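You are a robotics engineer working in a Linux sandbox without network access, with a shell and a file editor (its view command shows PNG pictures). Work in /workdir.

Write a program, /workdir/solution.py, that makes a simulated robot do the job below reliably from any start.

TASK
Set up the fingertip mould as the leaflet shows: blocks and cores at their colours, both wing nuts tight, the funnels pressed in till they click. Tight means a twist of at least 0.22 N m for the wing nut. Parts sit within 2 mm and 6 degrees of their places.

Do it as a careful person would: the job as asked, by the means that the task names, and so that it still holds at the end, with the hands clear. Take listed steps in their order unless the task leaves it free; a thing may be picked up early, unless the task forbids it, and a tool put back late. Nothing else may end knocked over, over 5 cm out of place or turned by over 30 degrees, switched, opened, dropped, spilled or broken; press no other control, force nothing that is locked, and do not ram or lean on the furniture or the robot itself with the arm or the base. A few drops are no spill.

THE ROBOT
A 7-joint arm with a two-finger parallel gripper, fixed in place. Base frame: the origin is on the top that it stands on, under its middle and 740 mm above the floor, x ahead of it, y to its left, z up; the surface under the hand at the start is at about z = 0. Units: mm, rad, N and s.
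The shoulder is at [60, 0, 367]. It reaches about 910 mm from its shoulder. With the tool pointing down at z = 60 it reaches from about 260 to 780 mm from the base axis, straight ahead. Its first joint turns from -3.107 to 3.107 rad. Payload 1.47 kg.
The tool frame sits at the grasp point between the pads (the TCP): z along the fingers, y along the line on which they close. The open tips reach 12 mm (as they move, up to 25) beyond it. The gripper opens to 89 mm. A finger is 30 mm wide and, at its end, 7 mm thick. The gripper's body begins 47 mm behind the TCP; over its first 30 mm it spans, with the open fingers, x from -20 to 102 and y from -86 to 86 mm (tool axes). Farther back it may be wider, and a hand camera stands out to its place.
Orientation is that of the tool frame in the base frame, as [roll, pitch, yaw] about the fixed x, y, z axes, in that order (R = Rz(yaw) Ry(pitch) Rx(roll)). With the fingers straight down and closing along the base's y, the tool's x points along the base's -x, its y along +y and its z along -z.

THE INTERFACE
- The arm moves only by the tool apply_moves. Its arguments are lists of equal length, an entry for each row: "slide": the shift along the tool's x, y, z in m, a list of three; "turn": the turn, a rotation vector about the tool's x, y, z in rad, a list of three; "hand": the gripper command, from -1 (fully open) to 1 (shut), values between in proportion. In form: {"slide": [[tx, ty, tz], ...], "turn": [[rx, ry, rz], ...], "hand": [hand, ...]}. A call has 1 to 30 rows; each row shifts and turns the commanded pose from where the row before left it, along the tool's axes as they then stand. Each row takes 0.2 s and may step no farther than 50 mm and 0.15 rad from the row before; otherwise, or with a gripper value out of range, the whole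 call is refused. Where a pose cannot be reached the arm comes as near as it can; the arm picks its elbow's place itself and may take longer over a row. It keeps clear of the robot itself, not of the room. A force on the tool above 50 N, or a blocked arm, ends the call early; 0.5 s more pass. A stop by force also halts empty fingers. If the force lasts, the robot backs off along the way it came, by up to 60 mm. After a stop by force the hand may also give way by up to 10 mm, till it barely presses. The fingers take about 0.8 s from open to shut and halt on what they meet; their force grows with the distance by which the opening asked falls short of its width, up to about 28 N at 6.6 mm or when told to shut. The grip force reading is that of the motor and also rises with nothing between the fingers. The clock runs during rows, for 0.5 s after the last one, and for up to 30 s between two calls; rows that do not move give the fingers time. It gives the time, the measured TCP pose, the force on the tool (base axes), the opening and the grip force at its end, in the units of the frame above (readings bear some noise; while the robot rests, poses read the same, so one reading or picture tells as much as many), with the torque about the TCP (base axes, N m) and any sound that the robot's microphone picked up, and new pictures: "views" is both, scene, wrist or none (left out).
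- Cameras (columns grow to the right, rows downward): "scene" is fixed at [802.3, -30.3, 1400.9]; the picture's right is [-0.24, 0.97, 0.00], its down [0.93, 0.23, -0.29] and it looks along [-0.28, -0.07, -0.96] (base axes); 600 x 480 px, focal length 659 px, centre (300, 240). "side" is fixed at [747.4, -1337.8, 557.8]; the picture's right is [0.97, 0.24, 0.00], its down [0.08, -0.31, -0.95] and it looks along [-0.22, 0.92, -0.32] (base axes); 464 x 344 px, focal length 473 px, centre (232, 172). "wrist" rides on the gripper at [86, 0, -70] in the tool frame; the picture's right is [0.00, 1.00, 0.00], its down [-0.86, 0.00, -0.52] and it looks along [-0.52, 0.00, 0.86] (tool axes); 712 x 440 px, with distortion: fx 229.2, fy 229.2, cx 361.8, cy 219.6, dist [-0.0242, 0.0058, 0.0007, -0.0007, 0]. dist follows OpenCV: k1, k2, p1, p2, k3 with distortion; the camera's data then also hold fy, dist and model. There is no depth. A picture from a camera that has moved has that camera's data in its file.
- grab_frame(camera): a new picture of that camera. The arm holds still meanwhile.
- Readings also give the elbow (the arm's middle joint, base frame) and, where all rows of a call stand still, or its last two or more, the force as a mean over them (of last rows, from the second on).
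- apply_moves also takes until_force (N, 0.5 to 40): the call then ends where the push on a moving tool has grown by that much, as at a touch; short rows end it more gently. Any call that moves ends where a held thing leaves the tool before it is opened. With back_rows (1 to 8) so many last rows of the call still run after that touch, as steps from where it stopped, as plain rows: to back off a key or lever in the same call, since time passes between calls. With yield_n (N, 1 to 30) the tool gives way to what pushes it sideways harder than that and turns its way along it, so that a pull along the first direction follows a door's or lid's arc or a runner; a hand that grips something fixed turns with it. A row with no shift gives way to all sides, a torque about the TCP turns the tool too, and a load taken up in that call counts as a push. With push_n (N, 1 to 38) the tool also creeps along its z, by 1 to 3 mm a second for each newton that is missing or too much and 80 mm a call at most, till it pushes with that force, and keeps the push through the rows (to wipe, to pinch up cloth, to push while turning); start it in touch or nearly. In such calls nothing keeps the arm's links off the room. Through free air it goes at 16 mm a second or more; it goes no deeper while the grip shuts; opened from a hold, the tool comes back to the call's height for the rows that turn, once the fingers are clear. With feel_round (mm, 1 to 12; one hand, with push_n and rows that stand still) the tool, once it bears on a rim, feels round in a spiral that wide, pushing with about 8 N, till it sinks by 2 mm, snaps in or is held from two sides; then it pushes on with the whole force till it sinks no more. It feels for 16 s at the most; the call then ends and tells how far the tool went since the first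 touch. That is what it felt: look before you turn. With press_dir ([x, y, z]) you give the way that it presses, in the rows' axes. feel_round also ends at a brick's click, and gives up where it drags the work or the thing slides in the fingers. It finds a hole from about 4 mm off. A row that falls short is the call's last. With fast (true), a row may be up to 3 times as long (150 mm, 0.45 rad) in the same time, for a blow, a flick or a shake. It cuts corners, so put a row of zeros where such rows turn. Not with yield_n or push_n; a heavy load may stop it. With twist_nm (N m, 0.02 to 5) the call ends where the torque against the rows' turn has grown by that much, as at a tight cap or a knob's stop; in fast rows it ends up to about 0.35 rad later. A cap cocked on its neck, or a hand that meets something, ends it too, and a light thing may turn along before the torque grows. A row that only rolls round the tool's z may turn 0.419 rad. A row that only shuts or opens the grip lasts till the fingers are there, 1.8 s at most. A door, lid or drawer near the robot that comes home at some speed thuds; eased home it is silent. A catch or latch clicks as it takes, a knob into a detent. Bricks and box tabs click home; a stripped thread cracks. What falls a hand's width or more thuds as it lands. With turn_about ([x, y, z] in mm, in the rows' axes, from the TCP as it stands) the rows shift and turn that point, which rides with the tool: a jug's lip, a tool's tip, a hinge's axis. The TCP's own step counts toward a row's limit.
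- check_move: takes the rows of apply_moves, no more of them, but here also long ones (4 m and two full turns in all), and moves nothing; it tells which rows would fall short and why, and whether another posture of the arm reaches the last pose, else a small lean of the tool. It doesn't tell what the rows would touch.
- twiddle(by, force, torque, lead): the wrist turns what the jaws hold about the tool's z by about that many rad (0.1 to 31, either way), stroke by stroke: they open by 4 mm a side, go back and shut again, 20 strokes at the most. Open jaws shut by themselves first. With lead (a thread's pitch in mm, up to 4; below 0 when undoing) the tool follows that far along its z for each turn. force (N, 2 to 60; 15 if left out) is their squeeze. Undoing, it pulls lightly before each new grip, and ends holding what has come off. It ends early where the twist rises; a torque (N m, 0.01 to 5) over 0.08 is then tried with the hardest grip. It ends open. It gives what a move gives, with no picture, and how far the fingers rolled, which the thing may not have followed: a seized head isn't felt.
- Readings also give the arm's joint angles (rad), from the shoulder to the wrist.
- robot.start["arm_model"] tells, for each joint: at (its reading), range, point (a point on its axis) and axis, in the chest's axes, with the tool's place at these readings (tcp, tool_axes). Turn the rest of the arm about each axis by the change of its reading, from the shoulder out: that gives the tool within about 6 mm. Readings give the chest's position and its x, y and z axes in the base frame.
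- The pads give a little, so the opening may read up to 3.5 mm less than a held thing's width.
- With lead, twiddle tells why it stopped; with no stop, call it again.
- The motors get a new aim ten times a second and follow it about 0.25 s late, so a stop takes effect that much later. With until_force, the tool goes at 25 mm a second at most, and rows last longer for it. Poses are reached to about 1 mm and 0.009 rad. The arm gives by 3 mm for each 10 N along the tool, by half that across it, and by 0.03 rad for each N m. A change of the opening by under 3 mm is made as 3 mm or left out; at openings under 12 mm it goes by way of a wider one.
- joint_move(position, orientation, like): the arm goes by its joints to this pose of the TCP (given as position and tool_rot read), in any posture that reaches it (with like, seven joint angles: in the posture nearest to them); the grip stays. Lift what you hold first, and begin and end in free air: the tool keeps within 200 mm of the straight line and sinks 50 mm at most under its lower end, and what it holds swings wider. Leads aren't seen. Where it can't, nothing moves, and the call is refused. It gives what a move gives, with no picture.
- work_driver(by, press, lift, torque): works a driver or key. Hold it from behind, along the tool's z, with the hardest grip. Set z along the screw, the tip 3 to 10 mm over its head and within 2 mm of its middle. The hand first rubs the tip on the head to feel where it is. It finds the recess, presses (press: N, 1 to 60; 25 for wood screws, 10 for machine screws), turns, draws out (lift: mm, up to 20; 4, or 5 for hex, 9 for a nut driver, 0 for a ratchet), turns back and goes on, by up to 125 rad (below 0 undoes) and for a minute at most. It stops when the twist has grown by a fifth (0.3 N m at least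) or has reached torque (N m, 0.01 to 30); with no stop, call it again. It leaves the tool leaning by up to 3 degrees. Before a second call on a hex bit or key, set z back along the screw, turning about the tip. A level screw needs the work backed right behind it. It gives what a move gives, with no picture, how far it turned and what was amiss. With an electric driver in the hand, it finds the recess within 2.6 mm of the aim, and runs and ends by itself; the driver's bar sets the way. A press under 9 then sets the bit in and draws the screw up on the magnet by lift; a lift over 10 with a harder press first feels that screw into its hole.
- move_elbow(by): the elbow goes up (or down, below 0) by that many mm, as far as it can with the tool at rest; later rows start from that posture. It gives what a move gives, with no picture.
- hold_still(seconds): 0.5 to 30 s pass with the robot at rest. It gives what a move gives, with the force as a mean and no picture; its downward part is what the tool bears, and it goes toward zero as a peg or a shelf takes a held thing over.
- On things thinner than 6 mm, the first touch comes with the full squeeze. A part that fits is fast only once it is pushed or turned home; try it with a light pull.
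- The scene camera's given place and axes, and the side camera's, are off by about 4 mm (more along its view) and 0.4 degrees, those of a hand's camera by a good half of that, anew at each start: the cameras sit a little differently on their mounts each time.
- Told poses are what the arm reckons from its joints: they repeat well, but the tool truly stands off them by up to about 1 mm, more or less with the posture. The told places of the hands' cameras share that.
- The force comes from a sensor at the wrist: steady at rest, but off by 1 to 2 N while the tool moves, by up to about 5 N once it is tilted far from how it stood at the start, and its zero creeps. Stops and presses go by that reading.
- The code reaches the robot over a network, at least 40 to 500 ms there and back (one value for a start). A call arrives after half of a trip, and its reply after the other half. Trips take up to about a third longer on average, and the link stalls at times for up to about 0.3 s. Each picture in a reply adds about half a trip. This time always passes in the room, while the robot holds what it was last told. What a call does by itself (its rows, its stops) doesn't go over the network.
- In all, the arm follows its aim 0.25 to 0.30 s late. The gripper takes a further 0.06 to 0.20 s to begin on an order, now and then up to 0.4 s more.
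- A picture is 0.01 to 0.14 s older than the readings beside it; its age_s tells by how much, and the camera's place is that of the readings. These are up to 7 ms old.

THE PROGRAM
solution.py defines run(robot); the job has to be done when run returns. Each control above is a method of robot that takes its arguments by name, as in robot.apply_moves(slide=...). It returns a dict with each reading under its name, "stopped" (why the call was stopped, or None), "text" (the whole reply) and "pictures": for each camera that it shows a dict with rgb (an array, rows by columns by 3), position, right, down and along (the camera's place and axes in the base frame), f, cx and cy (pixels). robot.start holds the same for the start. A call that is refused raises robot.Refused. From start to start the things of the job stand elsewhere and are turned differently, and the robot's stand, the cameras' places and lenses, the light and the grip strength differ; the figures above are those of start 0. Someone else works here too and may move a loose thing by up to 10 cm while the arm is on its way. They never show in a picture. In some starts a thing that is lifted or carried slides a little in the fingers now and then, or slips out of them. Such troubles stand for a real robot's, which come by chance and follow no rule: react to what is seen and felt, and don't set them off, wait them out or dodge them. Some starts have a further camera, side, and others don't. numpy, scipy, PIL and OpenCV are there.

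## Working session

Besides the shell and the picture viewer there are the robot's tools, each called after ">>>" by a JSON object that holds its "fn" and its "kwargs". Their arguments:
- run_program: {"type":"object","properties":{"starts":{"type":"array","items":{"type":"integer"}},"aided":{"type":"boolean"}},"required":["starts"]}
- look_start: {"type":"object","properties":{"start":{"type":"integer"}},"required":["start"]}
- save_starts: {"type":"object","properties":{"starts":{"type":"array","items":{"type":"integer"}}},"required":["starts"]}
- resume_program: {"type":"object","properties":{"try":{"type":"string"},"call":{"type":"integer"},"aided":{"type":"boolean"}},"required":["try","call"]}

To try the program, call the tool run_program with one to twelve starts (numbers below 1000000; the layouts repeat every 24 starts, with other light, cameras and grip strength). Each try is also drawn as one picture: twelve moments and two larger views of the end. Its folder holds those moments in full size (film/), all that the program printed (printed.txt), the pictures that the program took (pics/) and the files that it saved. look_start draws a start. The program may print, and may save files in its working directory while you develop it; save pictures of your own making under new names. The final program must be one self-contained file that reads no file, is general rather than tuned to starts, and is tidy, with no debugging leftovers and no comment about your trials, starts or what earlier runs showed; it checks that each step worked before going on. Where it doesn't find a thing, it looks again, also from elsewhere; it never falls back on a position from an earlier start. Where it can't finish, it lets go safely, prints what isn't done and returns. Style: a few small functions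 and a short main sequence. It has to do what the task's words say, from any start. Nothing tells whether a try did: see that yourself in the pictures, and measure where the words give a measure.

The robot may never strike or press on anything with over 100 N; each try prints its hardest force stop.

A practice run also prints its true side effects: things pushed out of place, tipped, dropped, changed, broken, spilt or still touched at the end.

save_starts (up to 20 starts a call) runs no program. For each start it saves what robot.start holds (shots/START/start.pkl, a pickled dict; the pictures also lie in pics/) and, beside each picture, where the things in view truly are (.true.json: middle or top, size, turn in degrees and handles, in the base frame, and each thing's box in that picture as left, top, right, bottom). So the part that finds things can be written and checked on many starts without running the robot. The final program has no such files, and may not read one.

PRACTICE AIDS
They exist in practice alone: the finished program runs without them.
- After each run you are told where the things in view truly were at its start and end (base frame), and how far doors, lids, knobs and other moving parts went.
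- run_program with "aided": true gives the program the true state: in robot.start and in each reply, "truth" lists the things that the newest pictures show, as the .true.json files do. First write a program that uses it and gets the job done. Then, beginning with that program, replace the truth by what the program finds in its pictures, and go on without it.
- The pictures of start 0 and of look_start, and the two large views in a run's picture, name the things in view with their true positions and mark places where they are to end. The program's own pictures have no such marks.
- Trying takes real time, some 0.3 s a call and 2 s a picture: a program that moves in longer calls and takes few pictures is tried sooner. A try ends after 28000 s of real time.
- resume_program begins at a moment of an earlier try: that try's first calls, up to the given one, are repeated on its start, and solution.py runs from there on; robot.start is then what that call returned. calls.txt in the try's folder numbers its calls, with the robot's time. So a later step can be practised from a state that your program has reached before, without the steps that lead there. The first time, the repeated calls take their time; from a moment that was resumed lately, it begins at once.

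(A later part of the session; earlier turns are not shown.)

```bash
cd /workdir/dev; cat src/6_* src/7_*
```

```text
# ------------------------------------------------------------------------------------- bench

def mould_guesses(view, count=4, cell=4.0):
    """Likely poses of the mould: where it and its two racks show grey against the table."""
    xs, ys = np.arange(-200, 1100, cell), np.arange(-950, 750, cell)
    spots = np.stack(np.meshgrid(xs, ys, [15.0]), -1)[:, :, 0]
    pixels = view.project(spots).astype(np.float32)
    plan = cv2.remap(view.masks["grey"] - view.masks["table"], pixels, None, cv2.INTER_LINEAR)
    half, guesses = int(400 / cell), []
    for yaw in np.arange(0, 360, 3) * DEG:
        template = np.zeros((2 * half + 1,) * 2, np.float32)
        for grow, value in ((28, -1), (0, 1)):
            for length, width, x, y, weight in ((280, 90, 0, 0, 0.6), (180, 26, -285, 20, 1.3), (160, 26, 275, 20, 1.3)):
                corners = carry(turn(Z * yaw), oblong(length + grow, width + grow, 0, x, y))[:, :2] / cell + half
                cv2.fillConvexPoly(template, np.round(corners * 16).astype(np.int32), value * (weight if value > 0 else 1), shift=4)
        _, score, _, (i, j) = cv2.minMaxLoc(cv2.filter2D(plan, -1, template, borderType=cv2.BORDER_CONSTANT))
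        guesses.append((score, shift(xs[i], ys[j]) @ turn(Z * yaw)))
    best = []
    for _, pose in sorted(guesses, key=lambda guess: -guess[0]):
        if all(norm(offset(pose, other) * [1, 1, 1, 0, 0, 200]) > 60 for other in best):
            best.append(pose)
    return best[:count]


class Bench:
    """What stands where, and the looking that finds it out."""

    def __init__(self, arm):
        self.arm = arm
        self.mould, self.board = Thing("mould", MOULD), Thing("leaflet", BOARD)
        self.frame = [Thing("stand", shape, np.eye(4), "any") for shape in (STAND, PEDESTAL, COLUMN, POLE)]
        self.fixtures, self.easel, self.labels = [], [], []
        self.blocks = [new_part(BLOCK_KINDS[colour], colour) for colour in COLOURS]
        self.cores = [new_part(CORE_KIND, colour) for colour in COLOURS]
        self.plate, self.bar = new_part(PLATE_KIND, "grey"), new_part(BAR_KIND, "black")
        self.nuts = [new_part(NUT_KIND, "yellow") for _ in STUDS]
        self.funnels = [new_part(FUNNEL_KIND, "cream") for _ in STATIONS]
        self.parts = [self.plate, self.bar, *self.blocks, *self.cores, *self.nuts, *self.funnels]

    def set_mould(self, pose):
        """Place the mould, and with it the racks and rests of its work station."""
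        self.mould.pose = pose
        self.fixtures = [self.mould] + [Thing(name, shape, pose @ shift(x, y)) for name, shape, x, y in (
            ("core rack", CORE_RACK, -285, 20), ("funnel rack", FUNNEL_RACK, 275, 20),
            ("plate rests", RESTS, -200, 115), ("bar rests", RESTS, 200, 115))]
        leaflets = [pose @ shift(x, 252) for x in (-90, 90)] if self.board.pose is None else [self.board.pose]
        self.easel = [Thing("leaflet", shape, at, "any") for at in leaflets for shape in (EASEL, BEHIND_EASEL)]

    def things(self, *but):
        return [thing for thing in self.frame + self.fixtures + self.labels + self.easel + self.parts
                if thing.pose is not None and thing not in but]

    def space(self, *but, load=None):
        return Space(self.arm.kinematics, self.things(*but), load)

    def peer(self, target, distance, earlier=(), lean=0.0):
        """Take a picture of a place from about that far, from another side than the earlier views."""
        arm, space, options = self.arm, self.space(), []
        aim = CAMERA + distance * np.array([-np.sin(14 * DEG), 0, np.cos(14 * DEG)])
        around = target + ring(25, 5, corners=8)
        for yaw, tilt in product(np.arange(0, 360, 30) * DEG, np.array([-25, 0, 20, 40]) * DEG):
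            tool = shift(*target) @ turn(Z * yaw) @ turn(Y * (PI + tilt)) @ shift(*-aim)
            postures, eye = arm.kinematics.postures(tool), carry(tool, CAMERA)
            if len(postures) and tool[2, 3] > 55:
                costs = arm.kinematics.strain(postures) + 0.25 * norm(postures - arm.joints)
                same_side = sum(max(0, 0.2 + unit(eye - target)[:2] @ unit(view.eye - target)[:2] * 2
                                    + tool[:3, 1] @ view.pose[:3, 0] / 2) for view in earlier)
                hidden = np.any([thing.hides(around, eye) for thing in self.frame + self.easel], 0).mean()
                options.append((costs.min() + 3 * same_side + 3 * abs(tilt - lean) + 15 * hidden, postures[costs.argmin()]))
        for _, joints in sorted(options, key=lambda option: option[0]):
            if space.room(joints, FULL_WIDTH) > 25 and arm.travel(joints, space):
                return arm.look()
        raise Trouble("there is no way to look at the table")

    def find_mould(self):
        """Find the mould from above, confirm it with the hand's camera, and calibrate that camera on it."""
        arm = self.arm
        for aside in (0.0, 0.9, -1.8, 0.9):
            if aside:
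                arm.swing(arm.joints + aside * np.eye(7)[0])
            for guess in mould_guesses(arm.overview(), 2):
                self.set_mould(guess)
                views = [self.peer(self.mould.middle * [1, 1, 0], 340)]
                self.mould.pose = mould_guesses(views[0], 1)[0]
                if fit(self.mould, views, [8, 8, 4, 0.005, 0.005, 0.04]) > 0.4:
                    self.set_mould(self.mould.pose)
                    return views
        raise Trouble("the mould was not found")

    def calibrate(self, views):
        """Fit the mould's pose and the hand camera's true place on its mount to these views."""
        for reaches in ((18, 8, 4, 3), (2, 1.5, 1.5)):
            fit(self.mould, views, [5, 5, 1.5, 0.002, 0.002, 0.02], reaches=reaches,
                camera_spread=np.array([3, 3, 4, 0.005, 0.005, 0.005]))
        self.set_mould(self.mould.pose)

    def survey(self, views):
        """Look at the mould from near, and at both ends of the work station from two sides."""
        for x, lean in ((-70, 20), (70, -25), (70, 20), (-70, -25)):
            views.append(self.peer(carry(self.mould.pose, X * x), 240, views[-2:], lean * DEG))
        self.calibrate(views)
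        for x in (-300, 300):
            views.append(self.peer(carry(self.mould.pose, [x, -40, 0]), 340))
            views.append(self.peer(carry(self.mould.pose, [x, -40, 0]), 340, views[-1:]))
        self.calibrate(views)
        return views

    def read_labels(self, views):
        """Which colour each station of the mould has."""
        self.labels = []
        for x in STATIONS:
            spots = carry(self.mould.pose, box(x + np.array([-9, 0, 9]), [-39.5], [8]))
            votes = {colour: sum(sample(view.masks[colour], view.project(spots)[None])[0] @ view.sees(spots, [self.mould])
                                 for view in views) for colour in COLOURS}
            self.labels.append(Thing("label", LABEL, self.mould.pose @ shift(x), max(votes, key=votes.get)))
        if len({label.colour for label in self.labels}) < len(COLOURS):
            raise Trouble("the colours on the mould could not be read")

    def find_leaflet(self, views):
        boards = [Thing("leaflet", BOARD, self.mould.pose @ shift(x, 267), "grey") for x in range(-96, 97, 12)]
        shares = [fit(board, views, [8, 10, 1, 0.001, 0.001, 0.05], self.frame, (10, 6, 4, 3, 2)) for board in boards]
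        if max(shares) > 0.68:
            self.board = boards[np.argmax(shares)]
            self.set_mould(self.mould.pose)

    def take_stock(self, views):
        """Find in the views the parts whose places are not known."""
        for part, x in ((self.plate, -200), (self.bar, 200)):
            if part.pose is None:
                part.pose = self.mould.pose @ shift(x, 115, 12)
                if not self.confirm(part, views_of(part.middle, views, self.frame + self.easel)):
                    part.pose = None
                else:
                    lay_flat(part)
        spots = carry(self.mould.pose, level_grid((0, 0), 560, 340, 4))
        for part in self.parts:
            if part.pose is None:
                part.pose = locate(part, views, self.things(), spots)

    def confirm(self, part, views, spread=(5, 5, 1.5, 0.02, 0.02, 0.08)):
        """Refine a part's pose from the views if they show it about there; tell whether they do."""
        there = part.at(part.pose)
        if views and fit(there, views, spread, self.things(part)) > 0.45:
            part.pose = there.pose
            return True
        return False

    def search(self, part):
        """Look all over the table for a part."""
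        views = []
        for x, y in ((0, -120), (-300, -120), (-300, 90), (0, 90), (300, 90), (300, -120)):
            views += [self.peer(carry(self.mould.pose, [x, y, 0]), 320, lean=20 * DEG)]
            views += [self.peer(carry(self.mould.pose, [x, y, 0]), 320, views[-1:])]
            part.pose = locate(part, views, self.things(part), carry(self.mould.pose, level_grid((0, 0), 640, 420, 4)))
            if part.pose is not None:
                return
        raise Trouble(f"the {part.name} was not found")

    def inspect(self, part):
        """Find out from near and from two sides how a part and its neighbours lie."""
        for _ in range(4):
            if part.pose is None:
                self.search(part)
            place, distance = part.middle * [1, 1, 0], 170 + part.shape.radius
            views = [self.peer(place, distance)]
            views += [self.peer(place, distance, views)]
            part.pose = locate(part, views, self.things(part), level_grid(place, 200, 200, 4))
            if part.pose is not None and norm((part.middle - place)[:2]) < 45:
                break
        else:
            raise Trouble(f"the {part.name} could not be made out")
        for other in self.parts:
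            if other is not part and not other.placed and other.pose is not None and norm(other.middle - place) < 110:
                if not self.confirm(other, views, (1.5, 1.5, 0.5, 0.02, 0.02, 0.04)):
                    found = locate(other, views, self.things(other), level_grid(place, 200, 200, 4))
                    other.pose = other.pose if found is None else found
# ---------------------------------------------------------------------------------- planning

SIDESTEPS, DEPTHS = np.arange(-12, 12.1, 2), np.arange(-12, 27, 0.5)
APPROACH, MOST_LEAN = 60.0, 64 * DEG


@dataclass(eq=False)
class Goal:
    """Where a part is to be let go, from how far above it comes down, and whether the hand must be on its axis."""
    pose: np.ndarray
    rise: float = 25.0
    cost: float = 0.0
    on_axis: bool = False


@dataclass
class Plan:
    """One way to take a part to a goal; grasp is the tool's pose in the part's frame."""
    cost: float
    grasp: np.ndarray
    width: float
    opening: float
    release: float
    goal: Goal


def grips(part):
    """Frames in the part from which fingers may close on it: on a pinch's patch, leaning about its axis."""
    for pinch, side, angle in product(part.kind.pinches, (1, -1), np.arange(0, 360, 7.5) * DEG):
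        frame = shift(*pinch.patch.mean(0))
        frame[:3, :3] = np.column_stack([np.cross(side * pinch.axis, -pinch.up), side * pinch.axis, -pinch.up])
        yield pinch, frame @ turn(Y * angle)


def lean_cost(tool):
    """Upright is best for the hand; leaning, it does best with the camera on top and the fingers level."""
    lean = np.arccos(np.clip(-tool[2, 2], -1, 1))
    if lean > MOST_LEAN or abs(tool[2, 1]) > 0.55:
        return np.inf
    return 0.3 * lean + 0.8 * lean ** 2 + 0.6 * min(0, tool[2, 0]) ** 2 + 4 * tool[2, 1] ** 2


def hold_costs(pinch, frame):
    """How poorly the pads cover the patch, for each sidestep and depth of the fingers."""
    x, _, z = carry(inverse(frame), pinch.patch).T

    def cover(edge):
        return ((15 - abs(x - SIDESTEPS[:, None])) / edge).clip(0, 1) @ ((DEPTHS[:, None] - z) / edge).clip(0, 1).T / len(x)

    firm, centred = np.minimum(cover(4.5) / pinch.enough, 1), np.minimum(cover(11) / pinch.enough, 1.3)
    return np.where(firm > 0.5, 6 * (1 - firm) + 1.3 - centred + 0.002 * SIDESTEPS[:, None] ** 2 + 0.005 * DEPTHS, np.inf)


def swept_boxes(width, opening, inner_margin=1.3):
    """The room that the hand needs as it closes, with safety margins, measured from its fingertips."""
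    boxes = hand_boxes(opening)
    boxes[:8, 1, 2] += fingertip(width) - fingertip(opening)
    boxes += np.array([1.3, 1.3, 2, 2, 3, 3, 4, 4, 6, 6, 6])[:, None, None] * [[-1], [1]] - Z * fingertip(width)
    boxes[0:6:2, 0, 1], boxes[1:6:2, 1, 1] = width / 2 - inner_margin, inner_margin - width / 2
    return boxes


def free_depths(points, frame, boxes, table=True):
    """For each sidestep and depth, whether the boxes can come in along the frame's z without meeting a point."""
    local, limit = carry(inverse(frame), points), np.full(len(SIDESTEPS), np.inf)
    if table:
        limit = (Space.heights(frame, boxes).min() + SIDESTEPS * frame[2, 0] - 0.3) / -frame[2, 2]
    for low, high in boxes:
        x, _, z = local[((local > low + [SIDESTEPS[0], 0, -APPROACH]) & (local < high + [SIDESTEPS[-1], 0, DEPTHS[-1]])).all(1)].T
        x = x - SIDESTEPS[:, None]
        limit = np.minimum(limit, np.where((x > low[0]) & (x < high[0]), z - high[2], np.inf).min(1, initial=np.inf))
    return DEPTHS <= limit[:, None]


def opening_costs(space, frame, width, margins):
    """For each sidestep and depth, the cost of the widest of these finger margins that is free, and that opening."""
    points = space.near(frame[:3, 3], 270)
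    costs, openings = np.full((2, len(SIDESTEPS), len(DEPTHS)), np.inf)
    for margin, cost in margins:
        free = free_depths(points, frame, swept_boxes(width, width + 2 * margin)) & (cost < costs)
        costs[free], openings[free] = cost, width + 2 * margin
    return costs, openings


def pick_path(tool):
    return [tool, tool @ shift(z=-APPROACH)]


def place_path(tool, rise):
    return [tool, tool @ shift(z=-APPROACH), shift(z=rise) @ tool]


def plan_transfer(part, goals, space, extra_cost=lambda grasp: 0.0):
    """The best way to take the part to one of the goals without a regrasp, or None."""
    options = [(lean_cost(part.pose @ frame) + lean_cost(goal.pose @ frame) + goal.cost, index, pinch, frame, goal)
               for index, (pinch, frame) in enumerate(grips(part)) if lean_cost(part.pose @ frame) < np.inf
               for goal in goals if frame[2, 2] < -0.999 or not goal.on_axis]
    picks, best, least = {}, None, 16.0
    for cost, index, pinch, frame, goal in sorted(options, key=lambda option: option[0]):
        if cost > least:
            break
        if index not in picks:
            costs, openings = opening_costs(space, part.pose @ frame, pinch.width, ((8, 0), (5, 0.4), (2.5, 1.5)))
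            costs[~free_depths(part.shape.cloud, frame, swept_boxes(pinch.width, pinch.width + 16, -0.5), False)] = np.inf
            costs += hold_costs(pinch, frame)
            strain = space.posture(pick_path(part.pose @ frame @ shift(z=-12)))[0] if costs.min() < np.inf else np.inf
            picks[index] = costs, openings, strain
        costs, openings, strain = picks[index]
        if cost + costs.min() + strain > least:
            continue
        if cost + costs.min() + strain + space.posture([goal.pose @ frame @ shift(z=-12)])[0] > least:
            continue
        release_costs, releases = opening_costs(space, goal.pose @ frame, pinch.width, ((5, 0), (2.5, 0.6)))
        costs = costs + release_costs + 99 * goal.on_axis * abs(SIDESTEPS[:, None])
        i, j = np.unravel_index(costs.argmin(), costs.shape)
        grasp = frame @ shift(SIDESTEPS[i], 0, DEPTHS[j] - fingertip(pinch.width))
        cost += costs[i, j] + extra_cost(grasp)
        if cost + strain < least + 1:
            cost += space.posture(pick_path(part.pose @ grasp))[0] + space.posture(place_path(goal.pose @ grasp, goal.rise))[0]
            if cost < least:
                best, least = Plan(cost, grasp, pinch.width, openings[i, j], releases[i, j], goal), cost
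    return best


def alike(kind, pose):
    """The poses in which such a part looks the same as in this one."""
    return [pose @ turn(Z * 2 * PI * k / kind.turns) for k in range(kind.turns)]


def staging_goals(part, space, mould):
    """Poses on open spots of the table from which the part is easier to take: upright, or with its top to the robot."""
    spots = carry(mould.pose, box(np.arange(-400, 401, 20), np.arange(-250, -79, 20), [0])) * [1, 1, 0]
    room = cKDTree(space.points[space.points[:, 2] < 150] * [1, 1, 0]).query(spots)[0] - part.shape.radius
    reach = norm(spots - space.kinematics.shoulder * [1, 1, 0])
    costs = np.where(room > 15, np.maximum(0, 1 - room / 90) ** 2 * 5 + ((reach - 430) / 130) ** 2 + norm(spots - part.middle) / 900, np.inf)
    goals = []
    for _ in range(2):
        spot = spots[costs.argmin()]
        inward = unit((space.kinematics.shoulder - spot) * [1, 1, 0])
        for (tilt, cost), yaw, drop in product(part.kind.stages, np.arange(0, 360, 30) * DEG, (0, 5)):
            pose = shift(*spot) @ turn(Z * yaw) @ shift(z=drop) @ resting(part.shape, (*tilt, 1, 0))[0]
            goals += [Goal(same, cost=costs.min() + cost + 0.25 * drop + (1 - pose[:3, 2] @ inward if max(tilt) > 45 else 0))
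                      for same in alike(part.kind, pose)[::max(1, part.kind.turns // 2)]]
        costs[norm(spots - spot) < 150] = np.inf
    return [goal for goal in goals if goal.cost < np.inf]


def way_out(space, tool, width):
    """Poses that lift the hand and its load clear: straight up if possible, else with a step to the side."""
    def cost(path):
        steps = np.vstack([np.linspace(a, b, 4)[1:] for a, b in zip([np.zeros(3)] + path, path)])
        squeeze = sum(max(0, min(6, step[2] / 3) - space.hand_room(shift(*step) @ tool, width)) for step in steps)
        return squeeze + norm(path[1] - path[0]) / 10 + (100 if len(space.kinematics.postures(shift(*path[-1]) @ tool)) == 0 else 0)

    sides = [np.zeros(3)] + [side for length in (20, 40, 65) for side in ring(length, 0, corners=8)]
    paths = [[Z * up, Z * up + side, Z * 45 + side] for side in sides for up in (24, 12, 3)]
    best = paths[0] if cost(paths[0]) < 2 else min(paths, key=cost)
    return [shift(*step) @ tool for step in (best if best[1][:2].any() else best[2:])]
```

```bash
cd /workdir/dev; cat src/8_* src/9_* trace.py e4.py off.py; cat vis.py
```

```text
# ------------------------------------------------------------------------------------ skills

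def distance(part, pose, other):
    """How far the part's corners lie apart in two poses, at most."""
    return norm(carry(pose, part.shape.corners) - carry(other, part.shape.corners)).max()


class Hand:
    """Picking parts up and putting them down.

    held is the pose of the part in the tool's frame, and sighted the pose that suits its picture there best;
    a slide in the fingers is told by how the latter changes. origin is where the part was taken from.
    """

    def __init__(self, arm, bench):
        self.arm, self.bench = arm, bench
        self.part = self.held = self.sighted = self.origin = self.plan = None
        self.engaged = False

    def space(self):
        return self.bench.space(self.part, load=self.part and self.part.at(self.held))

    def reach(self, path):
        """Bring the tool to the last pose of a path, in a posture that suits all of it."""
        space = self.space()
        _, joints = space.posture(path, self.arm.joints)
        if joints is None or not self.arm.travel(joints, space):
            raise Trouble("there is no free way for the arm")

    def choose(self, part, goals):
        """The plan that takes the part to a goal, or else to a place where it can be taken better."""
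        space = self.bench.space(part)
        plan = plan_transfer(part, goals, space)
        if plan is None or plan.cost > 9:
            plans = [plan, plan_transfer(part, staging_goals(part, space, self.bench.mould), space)]
            plan = min(filter(None, plans), key=lambda plan: plan.cost, default=None)
        if plan is None:
            raise Trouble(f"there is no way to take the {part.name}")
        return plan

    def fetch(self, part, goals):
        """Get the part into the fingers so that it can go to one of the goals, with regrasps on the way if need be."""
        for _ in range(7):
            self.bench.inspect(part)
            self.plan = self.choose(part, goals)
            if self.approach(part):
                self.pick(part)
                if self.plan.goal in goals:
                    return
                self.set_down()
        raise Trouble(f"the {part.name} could not be taken")

    def approach(self, part):
        """Bring the open fingers before the part; tell whether a look from there shows it still in its place."""
        self.arm.open_to(self.plan.opening)
        self.reach(pick_path(part.pose @ self.plan.grasp))
        before = part.pose
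        seen = self.bench.confirm(part, [self.arm.look()], (3, 3, 0.4, 0.01, 0.01, 0.05))
        lay_flat(part)
        return seen and distance(part, before, part.pose) < 3

    def pick(self, part):
        arm, tool, self.engaged = self.arm, part.pose @ self.plan.grasp, True
        arm.move(tool @ shift(z=-40))
        if arm.move(tool, step=8, until_force=6) and norm(offset(arm.pose, tool)[:3]) > 2.5:
            raise Trouble(f"the fingers met something beside the {part.name}")
        arm.open_to(0)
        if not -4.5 < arm.width - self.plan.width < 2:
            raise Trouble(f"the fingers missed the {part.name}")
        self.part, self.origin, self.held, arm.load_width = part, part.pose, inverse(self.plan.grasp), arm.width
        self.sighted = self.held
        self.check_hold((0.7, 0.2, 0.7, 0.005, 0.02, 0.005))
        for pose in way_out(self.space(), arm.aim, arm.width):
            if arm.move(pose, step=10, until_force=20):
                raise Trouble(f"the {part.name} is caught")

    def check_hold(self, leeway=(0.15, 0.15, 0.15, 0.001, 0.001, 0.001)):
        """Look whether the part has moved in the fingers by more than the leeway, and return that view."""
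        arm, view = self.arm, self.arm.look()
        frame = arm.pose @ shift(z=fingertip(arm.width) - 8)
        still, slid = (self.part.at(arm.pose @ self.sighted) for _ in range(2))
        if (fit(still, [view], leeway, frame=frame, reaches=(3, 2, 1.5)) + 0.12
                < fit(slid, [view], [2, 0.2, 4, 0.01, 0.1, 0.01], frame=frame, reaches=(14, 6, 4, 3, 2, 1.5))):
            self.held, still = inverse(arm.pose) @ slid.pose @ inverse(self.sighted) @ self.held, slid
        self.sighted = inverse(arm.pose) @ still.pose
        return view

    def hover(self, support=None):
        """Bring the part above its goal and line it up by sight; return the tool's pose for the goal."""
        goal = self.plan.goal
        self.reach(place_path(goal.pose @ inverse(self.held), goal.rise))
        view, pose = self.check_hold(), goal.pose
        if support:
            seen = support.at(support.pose)
            if fit(seen, [view], [1, 1, 0.4, 0.001, 0.001, 0.002], self.bench.things(support), (4, 3, 2, 1.5)) > 0.4:
                pose = seen.pose @ inverse(support.pose) @ pose
        return pose @ inverse(self.held)

    def lower(self, tool, start, end=-2.5, force=6.0):
        """Go gently down between two heights above a pose, till something is felt; tell the height reached."""
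        self.arm.move(shift(z=start) @ tool, step=6, until_force=force + 4)
        if not self.arm.reply["stopped"]:
            self.arm.move(shift(z=end) @ tool, step=1.5, until_force=force)
        return self.arm.pose[2, 3] - tool[2, 3]

    def set_down(self):
        """Put the part down at the plan's goal, on the open table."""
        self.lower(self.hover(), 6, force=4.0)
        self.let_go()

    def let_go(self):
        """Open the fingers and draw them back."""
        arm = self.arm
        if self.part:
            self.part.pose, self.part = arm.pose @ self.held, None
        arm.open_to(self.plan.release)
        arm.move(arm.aim @ shift(z=-APPROACH), step=15)
        self.engaged = False

    def recover(self):
        """After a trouble: put back what is still held, and get the empty hand clear."""
        arm = self.arm
        if arm.load_width:
            self.plan.goal = Goal(self.origin, 45)
            arm.move(shift(z=45) @ arm.aim, step=10, until_force=20)
            self.set_down()
        elif self.engaged:
            if self.part:
                self.part.pose, self.part = arm.pose @ self.held, None
            arm.open_to(self.plan.opening)
            arm.move(arm.aim @ shift(z=-APPROACH), step=15, until_force=15)
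            self.engaged = False
# --------------------------------------------------------------------------------------- job

class Job:
    """The steps of the leaflet."""

    def __init__(self, robot):
        self.arm = Arm(robot)
        self.bench = Bench(self.arm)
        self.hand = Hand(self.arm, self.bench)

    def persist(self, step, part, *details):
        """Do a step with a part, beginning it anew after a trouble."""
        for _ in range(6):
            try:
                self.hand.recover()
                step(part, *details)
                part.placed = True
                return
            except Trouble as trouble:
                print(f"{part.name}: {trouble}")
        raise Trouble(f"the {part.name} is not in its place")

    def thread(self, support, depth):
        """Bring the held part into the mouth of its place, which lies depth above the goal; return the tool's goal."""
        arm, hand = self.arm, self.hand
        for _ in range(3):
            tool = hand.hover(support)
            arm.move(shift(z=depth + 8) @ tool)
            if hand.lower(tool, depth + 3, depth - 5) > depth - 3.5:
                arm.stay(3, push_n=9, feel_round=3, press_dir=(-Z @ arm.aim[:3, :3]).tolist())
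                arm.aim = arm.pose
            if arm.pose[2, 3] - tool[2, 3] < depth - 3.5:
                return shift(z=tool[2, 3] - arm.aim[2, 3]) @ arm.aim
            arm.move(shift(z=12) @ arm.aim)
        raise Trouble("it did not go in")

    def seat(self, part, support, place, depth):
        """Lower a part into its place on a support; depth is how far above that place it begins to engage."""
        arm, hand = self.arm, self.hand
        hand.fetch(part, [Goal(pose, depth + 16) for pose in alike(part.kind, support.pose @ place)])
        tool = self.thread(support, depth)
        hand.lower(tool, min(4, arm.pose[2, 3] - tool[2, 3]), force=8.0)
        hand.let_go()
        self.bench.confirm(part, [arm.look()], (1.5, 1.5, 0.5, 0.005, 0.005, 0.02))
import pickle as _pk, time as _time
_LOG=open('calls.log','w')
def note(*a): print('  #',*a,file=_LOG,flush=True)
class Trace:
    "dev only: logs every call"
    def __init__(s, robot):
        s.r=robot; s.start=robot.start; s.Refused=robot.Refused; s.n=0; s.q=robot.start['joint angles']; Trace.last=s; s.pk=open('replies.pkl','wb'); _pk.dump(('start',{},robot.start),s.pk)
    def __getattr__(s,name):
        f=getattr(s.r,name)
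        def call(**kw):
            s.n+=1; short={k:v for k,v in kw.items() if k not in('slide','turn','hand','position','orientation','like','camera','views')}
            if 'slide' in kw:
                short.update(n=len(kw['slide']),d=(np.sum(kw['slide'],0)*1000).round(1).tolist(),h=round(kw['hand'][-1],2))
                t=np.sum(kw['turn'],0).round(3)
                if abs(t).max()>.004: short['t']=t.tolist()
            short=' '.join(f'{k}={np.round(v,2).tolist()}' for k,v in short.items()).replace(', ',',')
            try: r=f(**kw)
            except Exception as e:
                print(s.n,name,short,'REFUSED',e,np.round(kw.get('like',0),2),'from',s.q,file=_LOG,flush=True); raise
            skip=('clock','position','tool_rot','force:','wrist_torque','grip_width','grasp_force','joint angles','elbow','chest','joints allow','taken')
            extra=[l for l in r['text'].split('\n') if not l.startswith(skip)]
            print(s.n,name[:5],short,'->',*[str(r[k]).replace(' ','') for k in('position','force','wrist_torque','grip_width') if k in r],extra if extra else '',file=_LOG,flush=True)
            _pk.dump((name,kw,r),s.pk); s.pk.flush(); Trace.last=s; s.q=r.get('joint angles',s.q)
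            return r
        return call
np.set_printoptions(precision=2,suppress=True,linewidth=170)
_fit=fit; _FITS=open('fits.pkl','wb'); _QUIET=[0]
def fit(thing,views,spread,others=(),reaches=(8,4,3,2,1.5),frame=None,**kw):
    p0=thing.pose; m0=thing.middle; q=_fit(thing,views,spread,others,reaches,frame,**kw)
    if not _QUIET[0] and thing.name!='leaflet':
        R=np.eye(3) if frame is None else frame[:3,:3]
        note('fit',thing.name,round(q,2),(thing.middle-m0)@R,offset(p0,thing.pose)[3:]@R/DEG)
        _pk.dump((Trace.last.n,thing.name,p0,thing.pose,q),_FITS); _FITS.flush()
    return q
_locate=locate
def locate(part,*a):
    _QUIET[0]=1; r=_locate(part,*a); _QUIET[0]=0
    note('locate',part.name,None if r is None else (part.at(r).middle,round(np.degrees(np.arccos(np.clip(r[2,2],-1,1)))))); return r
_plan=plan_transfer
def plan_transfer(part,goals,*a,**k):
    t=_time.time(); p=_plan(part,goals,*a,**k); ang=lambda t: round(np.degrees(np.arccos(min(1,-t[2,2])))*(1 if t[2,0]>0 else -1))
    note('plan',part.name,len(goals),p and f'cost {p.cost:.1f} w{p.width} open{p.opening} rel{p.release} lean {ang(part.pose@p.grasp)},{ang(p.goal.pose@p.grasp)} tcp{p.grasp[:3,3]}',f'{_time.time()-t:.1f}s'); return p
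def dump(b,name='state.pkl'):
    _pk.dump(dict(mould=b.mould.pose,board=b.board.pose,fix=b.arm.mount,parts=[(p.pose,p.placed) for p in b.parts],labels=[l.colour for l in b.labels],call=Trace.last.n,hand=b.arm.hand),open(name,'wb'))
def load(b,path):
    c=_pk.load(open(path,'rb')); b.board.pose=c['board']; b.set_mould(c['mould']); b.arm.mount[:]=c['fix']; b.arm.hand=c['hand']
    b.labels=[Thing('label',LABEL,b.mould.pose@shift(x),k) for x,k in zip(STATIONS,c['labels'])]
    for p,(q,pl) in zip(b.parts,c['parts']): p.pose,p.placed=q,pl
def run(robot):
    t=_time.time(); robot=Trace(robot); j=Job(robot); b=j.bench
    V=b.survey(b.find_mould()); b.read_labels(V); b.find_leaflet(V); b.take_stock(V); dump(b,'s0.pkl')
    jobs=[(p,b.mould,shift(x,0,8),16) for p,x in zip(b.blocks,STATIONS)]+[(b.plate,b.mould,shift(0,0,44),44)]+[(p,b.plate,shift(x,-7,-22),30) for p,x in zip(b.cores,STATIONS)]
    jobs+=[(b.bar,b.mould,shift(0,-7,63),25)]
    for k,(p,sup,at,depth) in enumerate(jobs):
        note('=====',p.name); j.persist(j.seat,p,sup,at,depth)
        print(p.name,(inverse(b.mould.pose)@p.pose)[:3,3],Trace.last.n,round(_time.time()-t)); dump(b,f's{k+1}.pkl')
"offline helpers"
import pickle, glob, numpy as np, cv2, sys
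sys.path.insert(0,'/workdir/dev')
from sol import *
import vis, truth
np.set_printoptions(precision=3,suppress=True,linewidth=160)
def replies(run):
    f=open((glob.glob(f'/workdir/runs/{run}*')[0] if not run.startswith('/') else run)+'/replies.pkl','rb'); out=[]
    while True:
        try: out.append(pickle.load(f))
        except EOFError: break
    for l in open(f.name.replace('replies.pkl','calls.log')):
        if 'REFUSED' in l: out.insert(int(l.split()[0]),('refused',{},{}))
    return out
def pose_of(r):
    p=shift(*r['position']); p[:3,:3]=Rotation.from_euler('xyz',r['tool_rot']).as_matrix(); return p
def hand_thing(pose,width):
    boxes = hand_boxes(width)[:-2]
    return Thing("hand", Shape([box(*(limits + [[-1], [1]]).T) for limits in boxes], spacing=99), pose)
def wviews(run,fix=None):
    V=[]; last=None; R=replies(run)
    if fix is None: fix=inverse(pose_of(R[0][2]))@camera_pose(R[0][2]['pictures']['wrist'])
    for i,(n,kw,r) in enumerate(R):
        if 'position' in r: last=r
        if n!='start' and 'wrist' in r.get('pictures',{}):
            v=View(r['pictures']['wrist'],pose_of(last),fix,[hand_thing(pose_of(last),last['grip_width'])]); v.call=i; v.tool=pose_of(last); v.truth=r.get('truth'); v.width=last['grip_width']; V.append(v)
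    return V
def draw(view,things,z=2,crop=None,others=None,gain=1.0):
    im=cv2.resize(np.clip(view.rgb*gain,0,255).astype(np.uint8),None,fx=z,fy=z,interpolation=cv2.INTER_CUBIC)
    for t in things:
        if t.pose is None: continue
        _,px,_,c=outline(view,t,[o for o in (things if others is None else others) if o is not t and o.pose is not None])
        for p in px: cv2.circle(im,(int(round((p[0]+.5)*z*16-8)),int(round((p[1]+.5)*z*16-8))),10 if z>2 else 6,(255,0,255),-1,shift=4)
    if crop is not None:
        c=view.project(np.array(crop[0],float)); h=crop[1]
        im=cv2.getRectSubPix(im,(int(2*h*z),int(2*h*z)),(float(c[0]*z),float(c[1]*z)))
    return im
def survey(s):
    c=pickle.load(open('/workdir/dev/cals.pkl','rb'))[s]; V=wviews(c['run'],c['fix']); b=Bench(None); b.set_mould(c['mould']); return b,V
def maskim(v):
    im=np.full(v.rgb.shape,110,np.uint8)
    for k,c in dict(table=(150,130,90),grey=(0,160,120),white=(255,255,255),black=(0,0,0),red=(255,0,0),yellow=(255,255,0),blue=(0,0,255)).items():
        if k in v.masks: im[v.masks[k]>0]=c
    return im
def closeups(run):
    c=pickle.load(open(glob.glob(f'/workdir/runs/{run}*')[0]+'/cal.pkl','rb')); V=wviews(run,c['fix']); b=Bench(None); b.set_mould(c['mould'])
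    for p,q in zip(b.parts,c['parts']): p.pose=q
    return b,{i:[V[k] for k in ks] for i,ks in c['idx'].items()}
def zoom(view,things,P,half=45,z=4,gain=1.0):
    c=np.round(view.project(np.array(P,float)))-half
    im=cv2.warpAffine(np.clip(view.rgb*gain,0,255).astype(np.uint8),np.array([[1/z,0,c[0]],[0,1/z,c[1]]]),(2*half*z,2*half*z),flags=cv2.INTER_CUBIC|cv2.WARP_INVERSE_MAP)
    for t in things:
        for p in (outline(view,t,[o for o in things if o is not t])[1]-c)*z: cv2.circle(im,(int(p[0]*16),int(p[1]*16)),12,(0,255,0) if t.colour=='red' else (255,0,255),-1,cv2.LINE_AA,shift=4)
    return im
def fits(run):
    f=open(glob.glob(f'/workdir/runs/{run}*')[0]+'/fits.pkl','rb'); out=[]
    while True:
        try: out.append(pickle.load(f))
        except EOFError: return out
def state(run,name): return pickle.load(open(glob.glob(f'/workdir/runs/{run}*')[0]+f'/{name}.pkl','rb'))
import numpy as np, cv2, pickle
def camR(c): return np.array([c['right'],c['down'],c['along']],float)
def proj(c,P):
    P=np.asarray(P,float); q=(P-c['position'])@camR(c).T
    x,y=q[...,0]/q[...,2],q[...,1]/q[...,2]
    if 'dist' in c:
        k1,k2,p1,p2,k3=c['dist']; r2=x*x+y*y; d=1+k1*r2+k2*r2*r2+k3*r2**3
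        x,y=x*d+2*p1*x*y+p2*(r2+2*x*x), y*d+p1*(r2+2*y*y)+2*p2*x*y
    return np.stack([c['f']*x+c['cx'],c.get('fy',c['f'])*y+c['cy']],-1)
def plane(c,o,ex,ey,xr,yr,s,off=-0.5):
    "picture resampled on a plane; columns along ex, rows along -ey"
    xs=np.arange(xr[0],xr[1],1/s); ys=np.arange(yr[1],yr[0],-1/s)
    P=np.asarray(o,float)+xs[None,:,None]*np.asarray(ex,float)+ys[:,None,None]*np.asarray(ey,float)
    uv=(proj(c,P)+off).astype(np.float32)
    return cv2.remap(c['rgb'],uv[...,0],uv[...,1],cv2.INTER_CUBIC)
def grid(im,xr,yr,s,step=10,lines=False):
    im=im.copy()
    for x in range(int(np.ceil(xr[0]/step))*step,xr[1],step):
        X=int(round((x-xr[0])*s)); cv2.line(im,(X,0),(X,8),(255,0,255),1); cv2.putText(im,str(x),(X+2,20),0,0.35,(255,0,255),1)
        for y in range(int(np.ceil(yr[0]/step))*step,yr[1],step):
            Y=int(round((yr[1]-y)*s)); cv2.circle(im,(X,Y),1,(255,0,255),-1)
    for y in range(int(np.ceil(yr[0]/step))*step,yr[1],step):
        Y=int(round((yr[1]-y)*s)); cv2.putText(im,str(y),(2,Y-2),0,0.35,(255,0,255),1)
    return im
def save(name,ims,cols=1):
    if not isinstance(ims,list): ims=[ims]
    h=max(i.shape[0] for i in ims); w=max(i.shape[1] for i in ims)
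    ims=[np.pad(i if i.ndim==3 else np.dstack([i]*3),((0,h-i.shape[0]),(0,w-i.shape[1]),(0,0))) for i in ims]
    while len(ims)%cols: ims.append(np.zeros_like(ims[0]))
    cv2.imwrite('/workdir/view/'+name+'.png',np.vstack([np.hstack(ims[i:i+cols]) for i in range(0,len(ims),cols)])[...,::-1])
def crop(c,P,half,z):
    u,v=proj(c,P); im=cv2.getRectSubPix(c['rgb'],(2*half,2*half),(float(u),float(v)))
    return cv2.resize(im,None,fx=z,fy=z,interpolation=cv2.INTER_CUBIC)
```

```bash
cd /workdir/runs; ls; cat 021_start8/calls.log | cut -c1-200 | sed -n 30,110p
```

```text
002_start1
004_start5
005_start5
006_start9
007_start9
008_start4
009_start0
009_start1
009_start10
009_start11
009_start2
009_start3
009_start4
009_start5
009_start6
009_start7
009_start8
009_start9
010_start12
010_start13
010_start14
010_start15
010_start16
010_start17
010_start18
010_start19
010_start20
010_start21
010_start22
010_start23
011_start12
012_start12
013_start12
014_start12
015_start12
016_start12
017_start12
018_start9
019_start8
019_start9
020_start9
021_start8
021_start9
  # locate blue block (array([ 51.97, 250.39,  18.65]), 0)
  # locate red core (array([206.18, 142.64,  21.  ]), 0)
  # locate yellow core (array([368.64, 462.53,  21.  ]), 0)
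  # locate blue core (array([217.07, 259.38,  21.  ]), 0)
  # locate wing nut (array([180.62, -39.8 ,   8.3 ]), 90)
  # locate wing nut (array([ 166.58, -158.5 ,    8.3 ]), 90)
  # locate funnel (array([ 387.24, -217.25,   11.38]), 81)
  # locate funnel (array([ 437.46, -328.76,   11.38]), 81)
  # locate funnel (array([ 290.3 , -158.3 ,   11.38]), 81)
  # ===== red block
21 joint  -> [398.1,46.4,202.9] [0.1,-0.2,0.6] [0.04,0.02,0.0] 88.8 
22 joint  -> [216.6,329.1,130.7] [0.2,-0.2,0.4] [0.04,0.0,0.0] 88.8 
23 apply n=1 d=[0,0,0] h=-1.0 -> [217.2,328.2,131.4] [0.1,-0.2,0.2] [0.03,0.01,0.0] 88.8 ['mean force: [0.17, -0.29, 0.22]']
24 joint  -> [217.2,390.6,131.3] [0.1,-0.5,0.3] [0.08,0.03,0.02] 88.8 
25 apply n=1 d=[0,0,0] h=-1.0 -> [217.2,390.4,131.3] [0.2,-0.5,0.2] [0.07,0.04,0.01] 88.8 ['mean force: [0.09, -0.51, 0.24]']
  # locate red block (array([234.76, 359.86,  18.65]), 0)
  # fit yellow block 0.97 [ 0.61 -0.18  0.  ] [0.13 0.22 0.  ]
  # fit blue core 0.81 [-0.35 -0.08 -0.1 ] [ 0.06  0.16 -0.64]
  # plan red block 2 cost 1.8 w50 open66.0 rel60.0 lean 0,0 tcp[ 0.    0.   40.08] 4.1s
26 apply n=1 d=[0,0,0] h=-0.48 -> [217.2,390.4,131.3] [0.1,-0.6,0.3] [0.08,0.03,0.02] 65.9 ['mean force: [0.09, -0.54, 0.25]']
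27 joint  -> [234.6,360.3,100.0] [0.0,-0.3,0.2] [0.06,-0.01,0.0] 65.9 
28 apply n=1 d=[0,0,0] h=-0.48 -> [234.7,360.2,99.9] [0.1,-0.4,0.2] [0.06,0.01,0.0] 65.9 ['mean force: [0.07, -0.41, 0.19]']
  # fit red block 1.0 [ 0.14  0.27 -0.21] [ 0.08 -0.07 -0.07]
29 apply n=1 d=[-0.3,-0.2,20.0] h=-0.48 -> [235.0,360.9,80.8] [0.0,-0.4,0.4] [0.07,0.01,0.01] 65.9 
30 apply until_force=6 n=5 d=[0.0,-0.0,40.0] h=-0.48 -> [235.1,360.5,40.4] [0.1,-0.5,0.4] [0.07,0.02,0.0] 65.9 
31 apply n=1 d=[0,0,0] h=1.0 -> [235.2,360.5,40.5] [0.2,-0.5,0.7] [0.07,0.05,-0.01] 49.9 ['mean force: [0.11, -0.48, 0.62]']
32 apply n=1 d=[0,0,0] h=1.0 -> [235.2,360.5,40.5] [-0.1,-0.5,0.9] [0.02,0.03,0.0] 49.9 ['mean force: [0.04, -0.44, 0.68]']
  # fit red block 0.95 [0.47 0.13 0.51] [-0.1   0.04  0.05]
  # fit red block 0.95 [0.47 0.15 0.51] [-0.17  0.03  0.02]
33 apply until_force=20 n=5 d=[-0.0,-0.0,-45.0] h=1.0 -> [234.5,360.0,85.4] [0.0,-0.2,-0.5] [0.03,0.01,0.0] 49.9 
34 joint  -> [459.0,107.4,239.3] [0.7,-0.5,-0.1] [0.04,0.13,0.05] 49.9 
35 joint  -> [310.2,139.9,80.5] [0.2,-0.1,-0.3] [0.02,0.04,0.01] 49.9 
36 apply n=1 d=[0,0,0] h=1.0 -> [309.4,140.8,79.3] [0.3,-0.3,-0.5] [0.04,0.03,0.0] 49.9 ['mean force: [0.34, -0.28, -0.34]']
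  # fit red block 0.94 [ 0.02  0.03 -0.02] [-0.   -0.02  0.  ]
  # fit red block 0.93 [ 0.04  0.06 -0.07] [-0.09 -0.1  -0.02]
  # fit mould 0.66 [-0.27  0.11 -0.18] [-0.   -0.01 -0.01]
37 apply n=1 d=[-0.1,0.3,8.2] h=1.0 -> [309.0,140.2,71.5] [0.2,-0.3,-0.5] [0.05,0.03,0.0] 49.9 
38 apply until_force=10.0 n=1 d=[-0.0,0.0,5.0] h=1.0 -> [309.8,140.3,66.7] [0.0,-0.6,-0.4] [0.09,0.01,0.01] 49.9 
39 apply until_force=6.0 n=6 d=[-0.0,0.0,8.0] h=1.0 -> [309.9,140.7,59.1] [0.2,-0.5,-0.4] [0.09,0.02,0.0] 49.9 
40 apply until_force=12.0 n=2 d=[-0.0,0.0,7.0] h=1.0 -> [309.6,140.5,51.8] [0.4,-0.6,-0.4] [0.09,0.05,0.01] 49.9 
41 apply until_force=8.0 n=5 d=[-0.0,0.0,6.5] h=1.0 -> [310.2,140.2,48.5] [0.1,-0.7,1.0] [0.07,0.09,0.02] 49.9 ["stopped in row 5: the force on the tool changed by as much as was asked; the commanded 
42 apply n=1 d=[0,0,0] h=-0.35 -> [310.2,140.2,48.5] [0.3,-0.4,0.2] [0.05,0.05,0.0] 60.0 ['mean force: [0.27, -0.44, 0.35]']
43 apply n=4 d=[-0.0,-0.0,-60.0] h=-0.35 -> [310.0,139.9,108.3] [0.2,-0.6,0.1] [0.09,0.02,0.0] 60.0 
44 apply n=1 d=[0,0,0] h=-0.35 -> [309.9,139.8,108.1] [0.1,-0.7,0.1] [0.11,0.01,0.0] 60.0 ['mean force: [0.16, -0.55, 0.08]']
  # fit red block 0.97 [-0.14 -0.44 -0.61] [-0.11 -0.01 -0.03]
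  # ===== yellow block
45 joint  -> [309.1,139.9,130.1] [0.1,-0.5,0.1] [0.08,0.01,0.0] 60.0 
46 joint  -> [150.2,459.6,130.6] [0.1,-0.4,0.0] [0.06,0.02,-0.01] 60.0 
47 apply n=1 d=[0,0,0] h=-0.35 -> [147.8,460.4,130.6] [0.2,-0.5,0.0] [0.08,0.03,0.0] 60.0 ['mean force: [0.14, -0.36, 0.02]']
48 joint  -> [179.4,406.6,130.9] [0.2,-0.3,0.2] [0.06,0.04,0.01] 60.0 
49 apply n=1 d=[0,0,0] h=-0.35 -> [179.5,406.7,130.9] [0.2,-0.3,0.1] [0.06,0.04,0.0] 60.0 ['mean force: [0.22, -0.29, 0.18]']
  # locate yellow block (array([179.33, 442.59,  18.65]), 0)
  # plan yellow block 2 cost 2.2 w50 open66.0 rel60.0 lean 0,0 tcp[ 0.    0.   40.08] 3.9s
50 apply n=1 d=[0,0,0] h=-0.48 -> [179.4,406.7,130.8] [0.2,-0.3,0.3] [0.07,0.04,0.01] 65.9 ['mean force: [0.21, -0.3, 0.27]']
51 joint  -> [179.3,442.6,100.0] [0.1,-0.1,0.4] [0.02,0.01,0.0] 65.9 
52 apply n=1 d=[0,0,0] h=-0.48 -> [179.5,442.5,100.4] [0.1,0.0,0.5] [0.0,0.01,0.0] 65.9 ['mean force: [0.06, -0.08, 0.45]']
  # fit yellow block 0.99 [ 0.26 -0.3  -0.26] [-0.15  0.04 -0.01]
53 apply n=1 d=[-0.4,0.1,20.0] h=-0.48 -> [179.4,442.3,80.4] [0.0,-0.5,0.2] [0.08,0.0,0.01] 65.9 
54 apply until_force=6 n=6 d=[0.0,0.0,40.0] h=-0.48 -> [179.6,442.3,39.4] [0.0,-0.5,0.1] [0.08,0.0,-0.02] 65.9 
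55 apply n=1 d=[0,0,0] h=1.0 -> [179.6,442.1,39.4] [0.2,-0.4,0.3] [0.11,0.0,-0.01] 49.9 ['mean force: [0.06, -0.43, 0.32]']
56 apply n=1 d=[0,0,0] h=1.0 -> [179.6,442.1,39.4] [0.0,-0.6,0.5] [0.1,0.0,0.0] 49.9 ['mean force: [0.1, -0.42, 0.38]']
  # fit yellow block 0.96 [ 0.28  0.1  -0.19] [-0.03 -0.14 -0.04]
  # fit yellow block 0.96 [ 0.3   0.12 -0.21] [-0.08 -0.14 -0.11]
57 apply until_force=20 n=5 d=[-0.0,-0.0,-45.0] h=1.0 -> [179.6,441.7,84.9] [0.2,-0.6,-0.2] [0.08,0.02,-0.02] 49.9 
58 joint  -> [309.4,79.8,169.8] [0.1,-0.2,-0.2] [0.05,0.03,0.0] 49.9 
59 joint  -> [309.6,80.4,79.8] [0.0,-0.4,-0.2] [0.08,-0.02,0.01] 49.9 
60 apply n=1 d=[0,0,0] h=1.0 -> [310.1,80.4,79.5] [0.1,-0.3,-0.1] [0.06,0.01,0.01] 49.9 ['mean force: [0.07, -0.31, -0.04]']
  # fit yellow block 0.95 [ 0.03  0.   -0.08] [-0.01 -0.01  0.  ]
  # fit yellow block 0.94 [ 0.1   0.03 -0.17] [-0.13 -0.06 -0.03]
  # fit mould 0.78 [-0.24  0.14 -0.15] [ 0.04 -0.    0.02]
61 apply n=1 d=[-0.1,0.3,8.2] h=1.0 -> [309.7,80.4,71.9] [0.2,-0.4,-0.1] [0.06,0.03,0.0] 49.9 
62 apply until_force=10.0 n=1 d=[0.0,0.0,5.0] h=1.0 -> [309.5,80.3,66.7] [0.2,-0.2,-0.2] [0.04,0.02,0.0] 49.9 
63 apply until_force=6.0 n=6 d=[0.0,0.0,8.0] h=1.0 -> [309.5,80.3,59.1] [0.0,-0.5,-0.5] [0.09,-0.02,0.0] 49.9 
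64 apply until_force=12.0 n=2 d=[0.0,0.0,7.0] h=1.0 -> [309.5,80.2,51.6] [-0.1,-0.6,-0.4] [0.09,-0.01,0.0] 49.9 
65 apply until_force=8.0 n=5 d=[0.0,0.0,6.5] h=1.0 -> [310.2,80.4,47.4] [0.1,-0.3,0.7] [0.08,-0.02,0.01] 49.9 ["stopped in row 5: the force on the tool changed by as much as was asked; the commanded p
66 apply n=1 d=[0,0,0] h=-0.35 -> [310.2,80.4,47.4] [-0.1,-0.4,0.5] [0.07,-0.01,0.01] 60.0 ['mean force: [0.05, -0.41, 0.49]']
67 apply n=4 d=[-0.0,0.0,-60.0] h=-0.35 -> [309.5,80.4,107.7] [0.4,-0.3,0.6] [0.05,0.05,0.0] 60.0 
68 apply n=1 d=[0,0,0] h=-0.35 -> [309.6,80.3,107.3] [0.1,-0.3,0.4] [0.05,0.02,0.01] 60.0 ['mean force: [0.09, -0.34, 0.39]']
  # fit yellow block 0.94 [-0.05 -0.19  0.22] [0.15 0.01 0.12]
  # ===== blue block
69 joint  -> [309.6,80.7,169.9] [-0.1,-0.3,0.5] [0.05,-0.02,0.01] 60.0 
```

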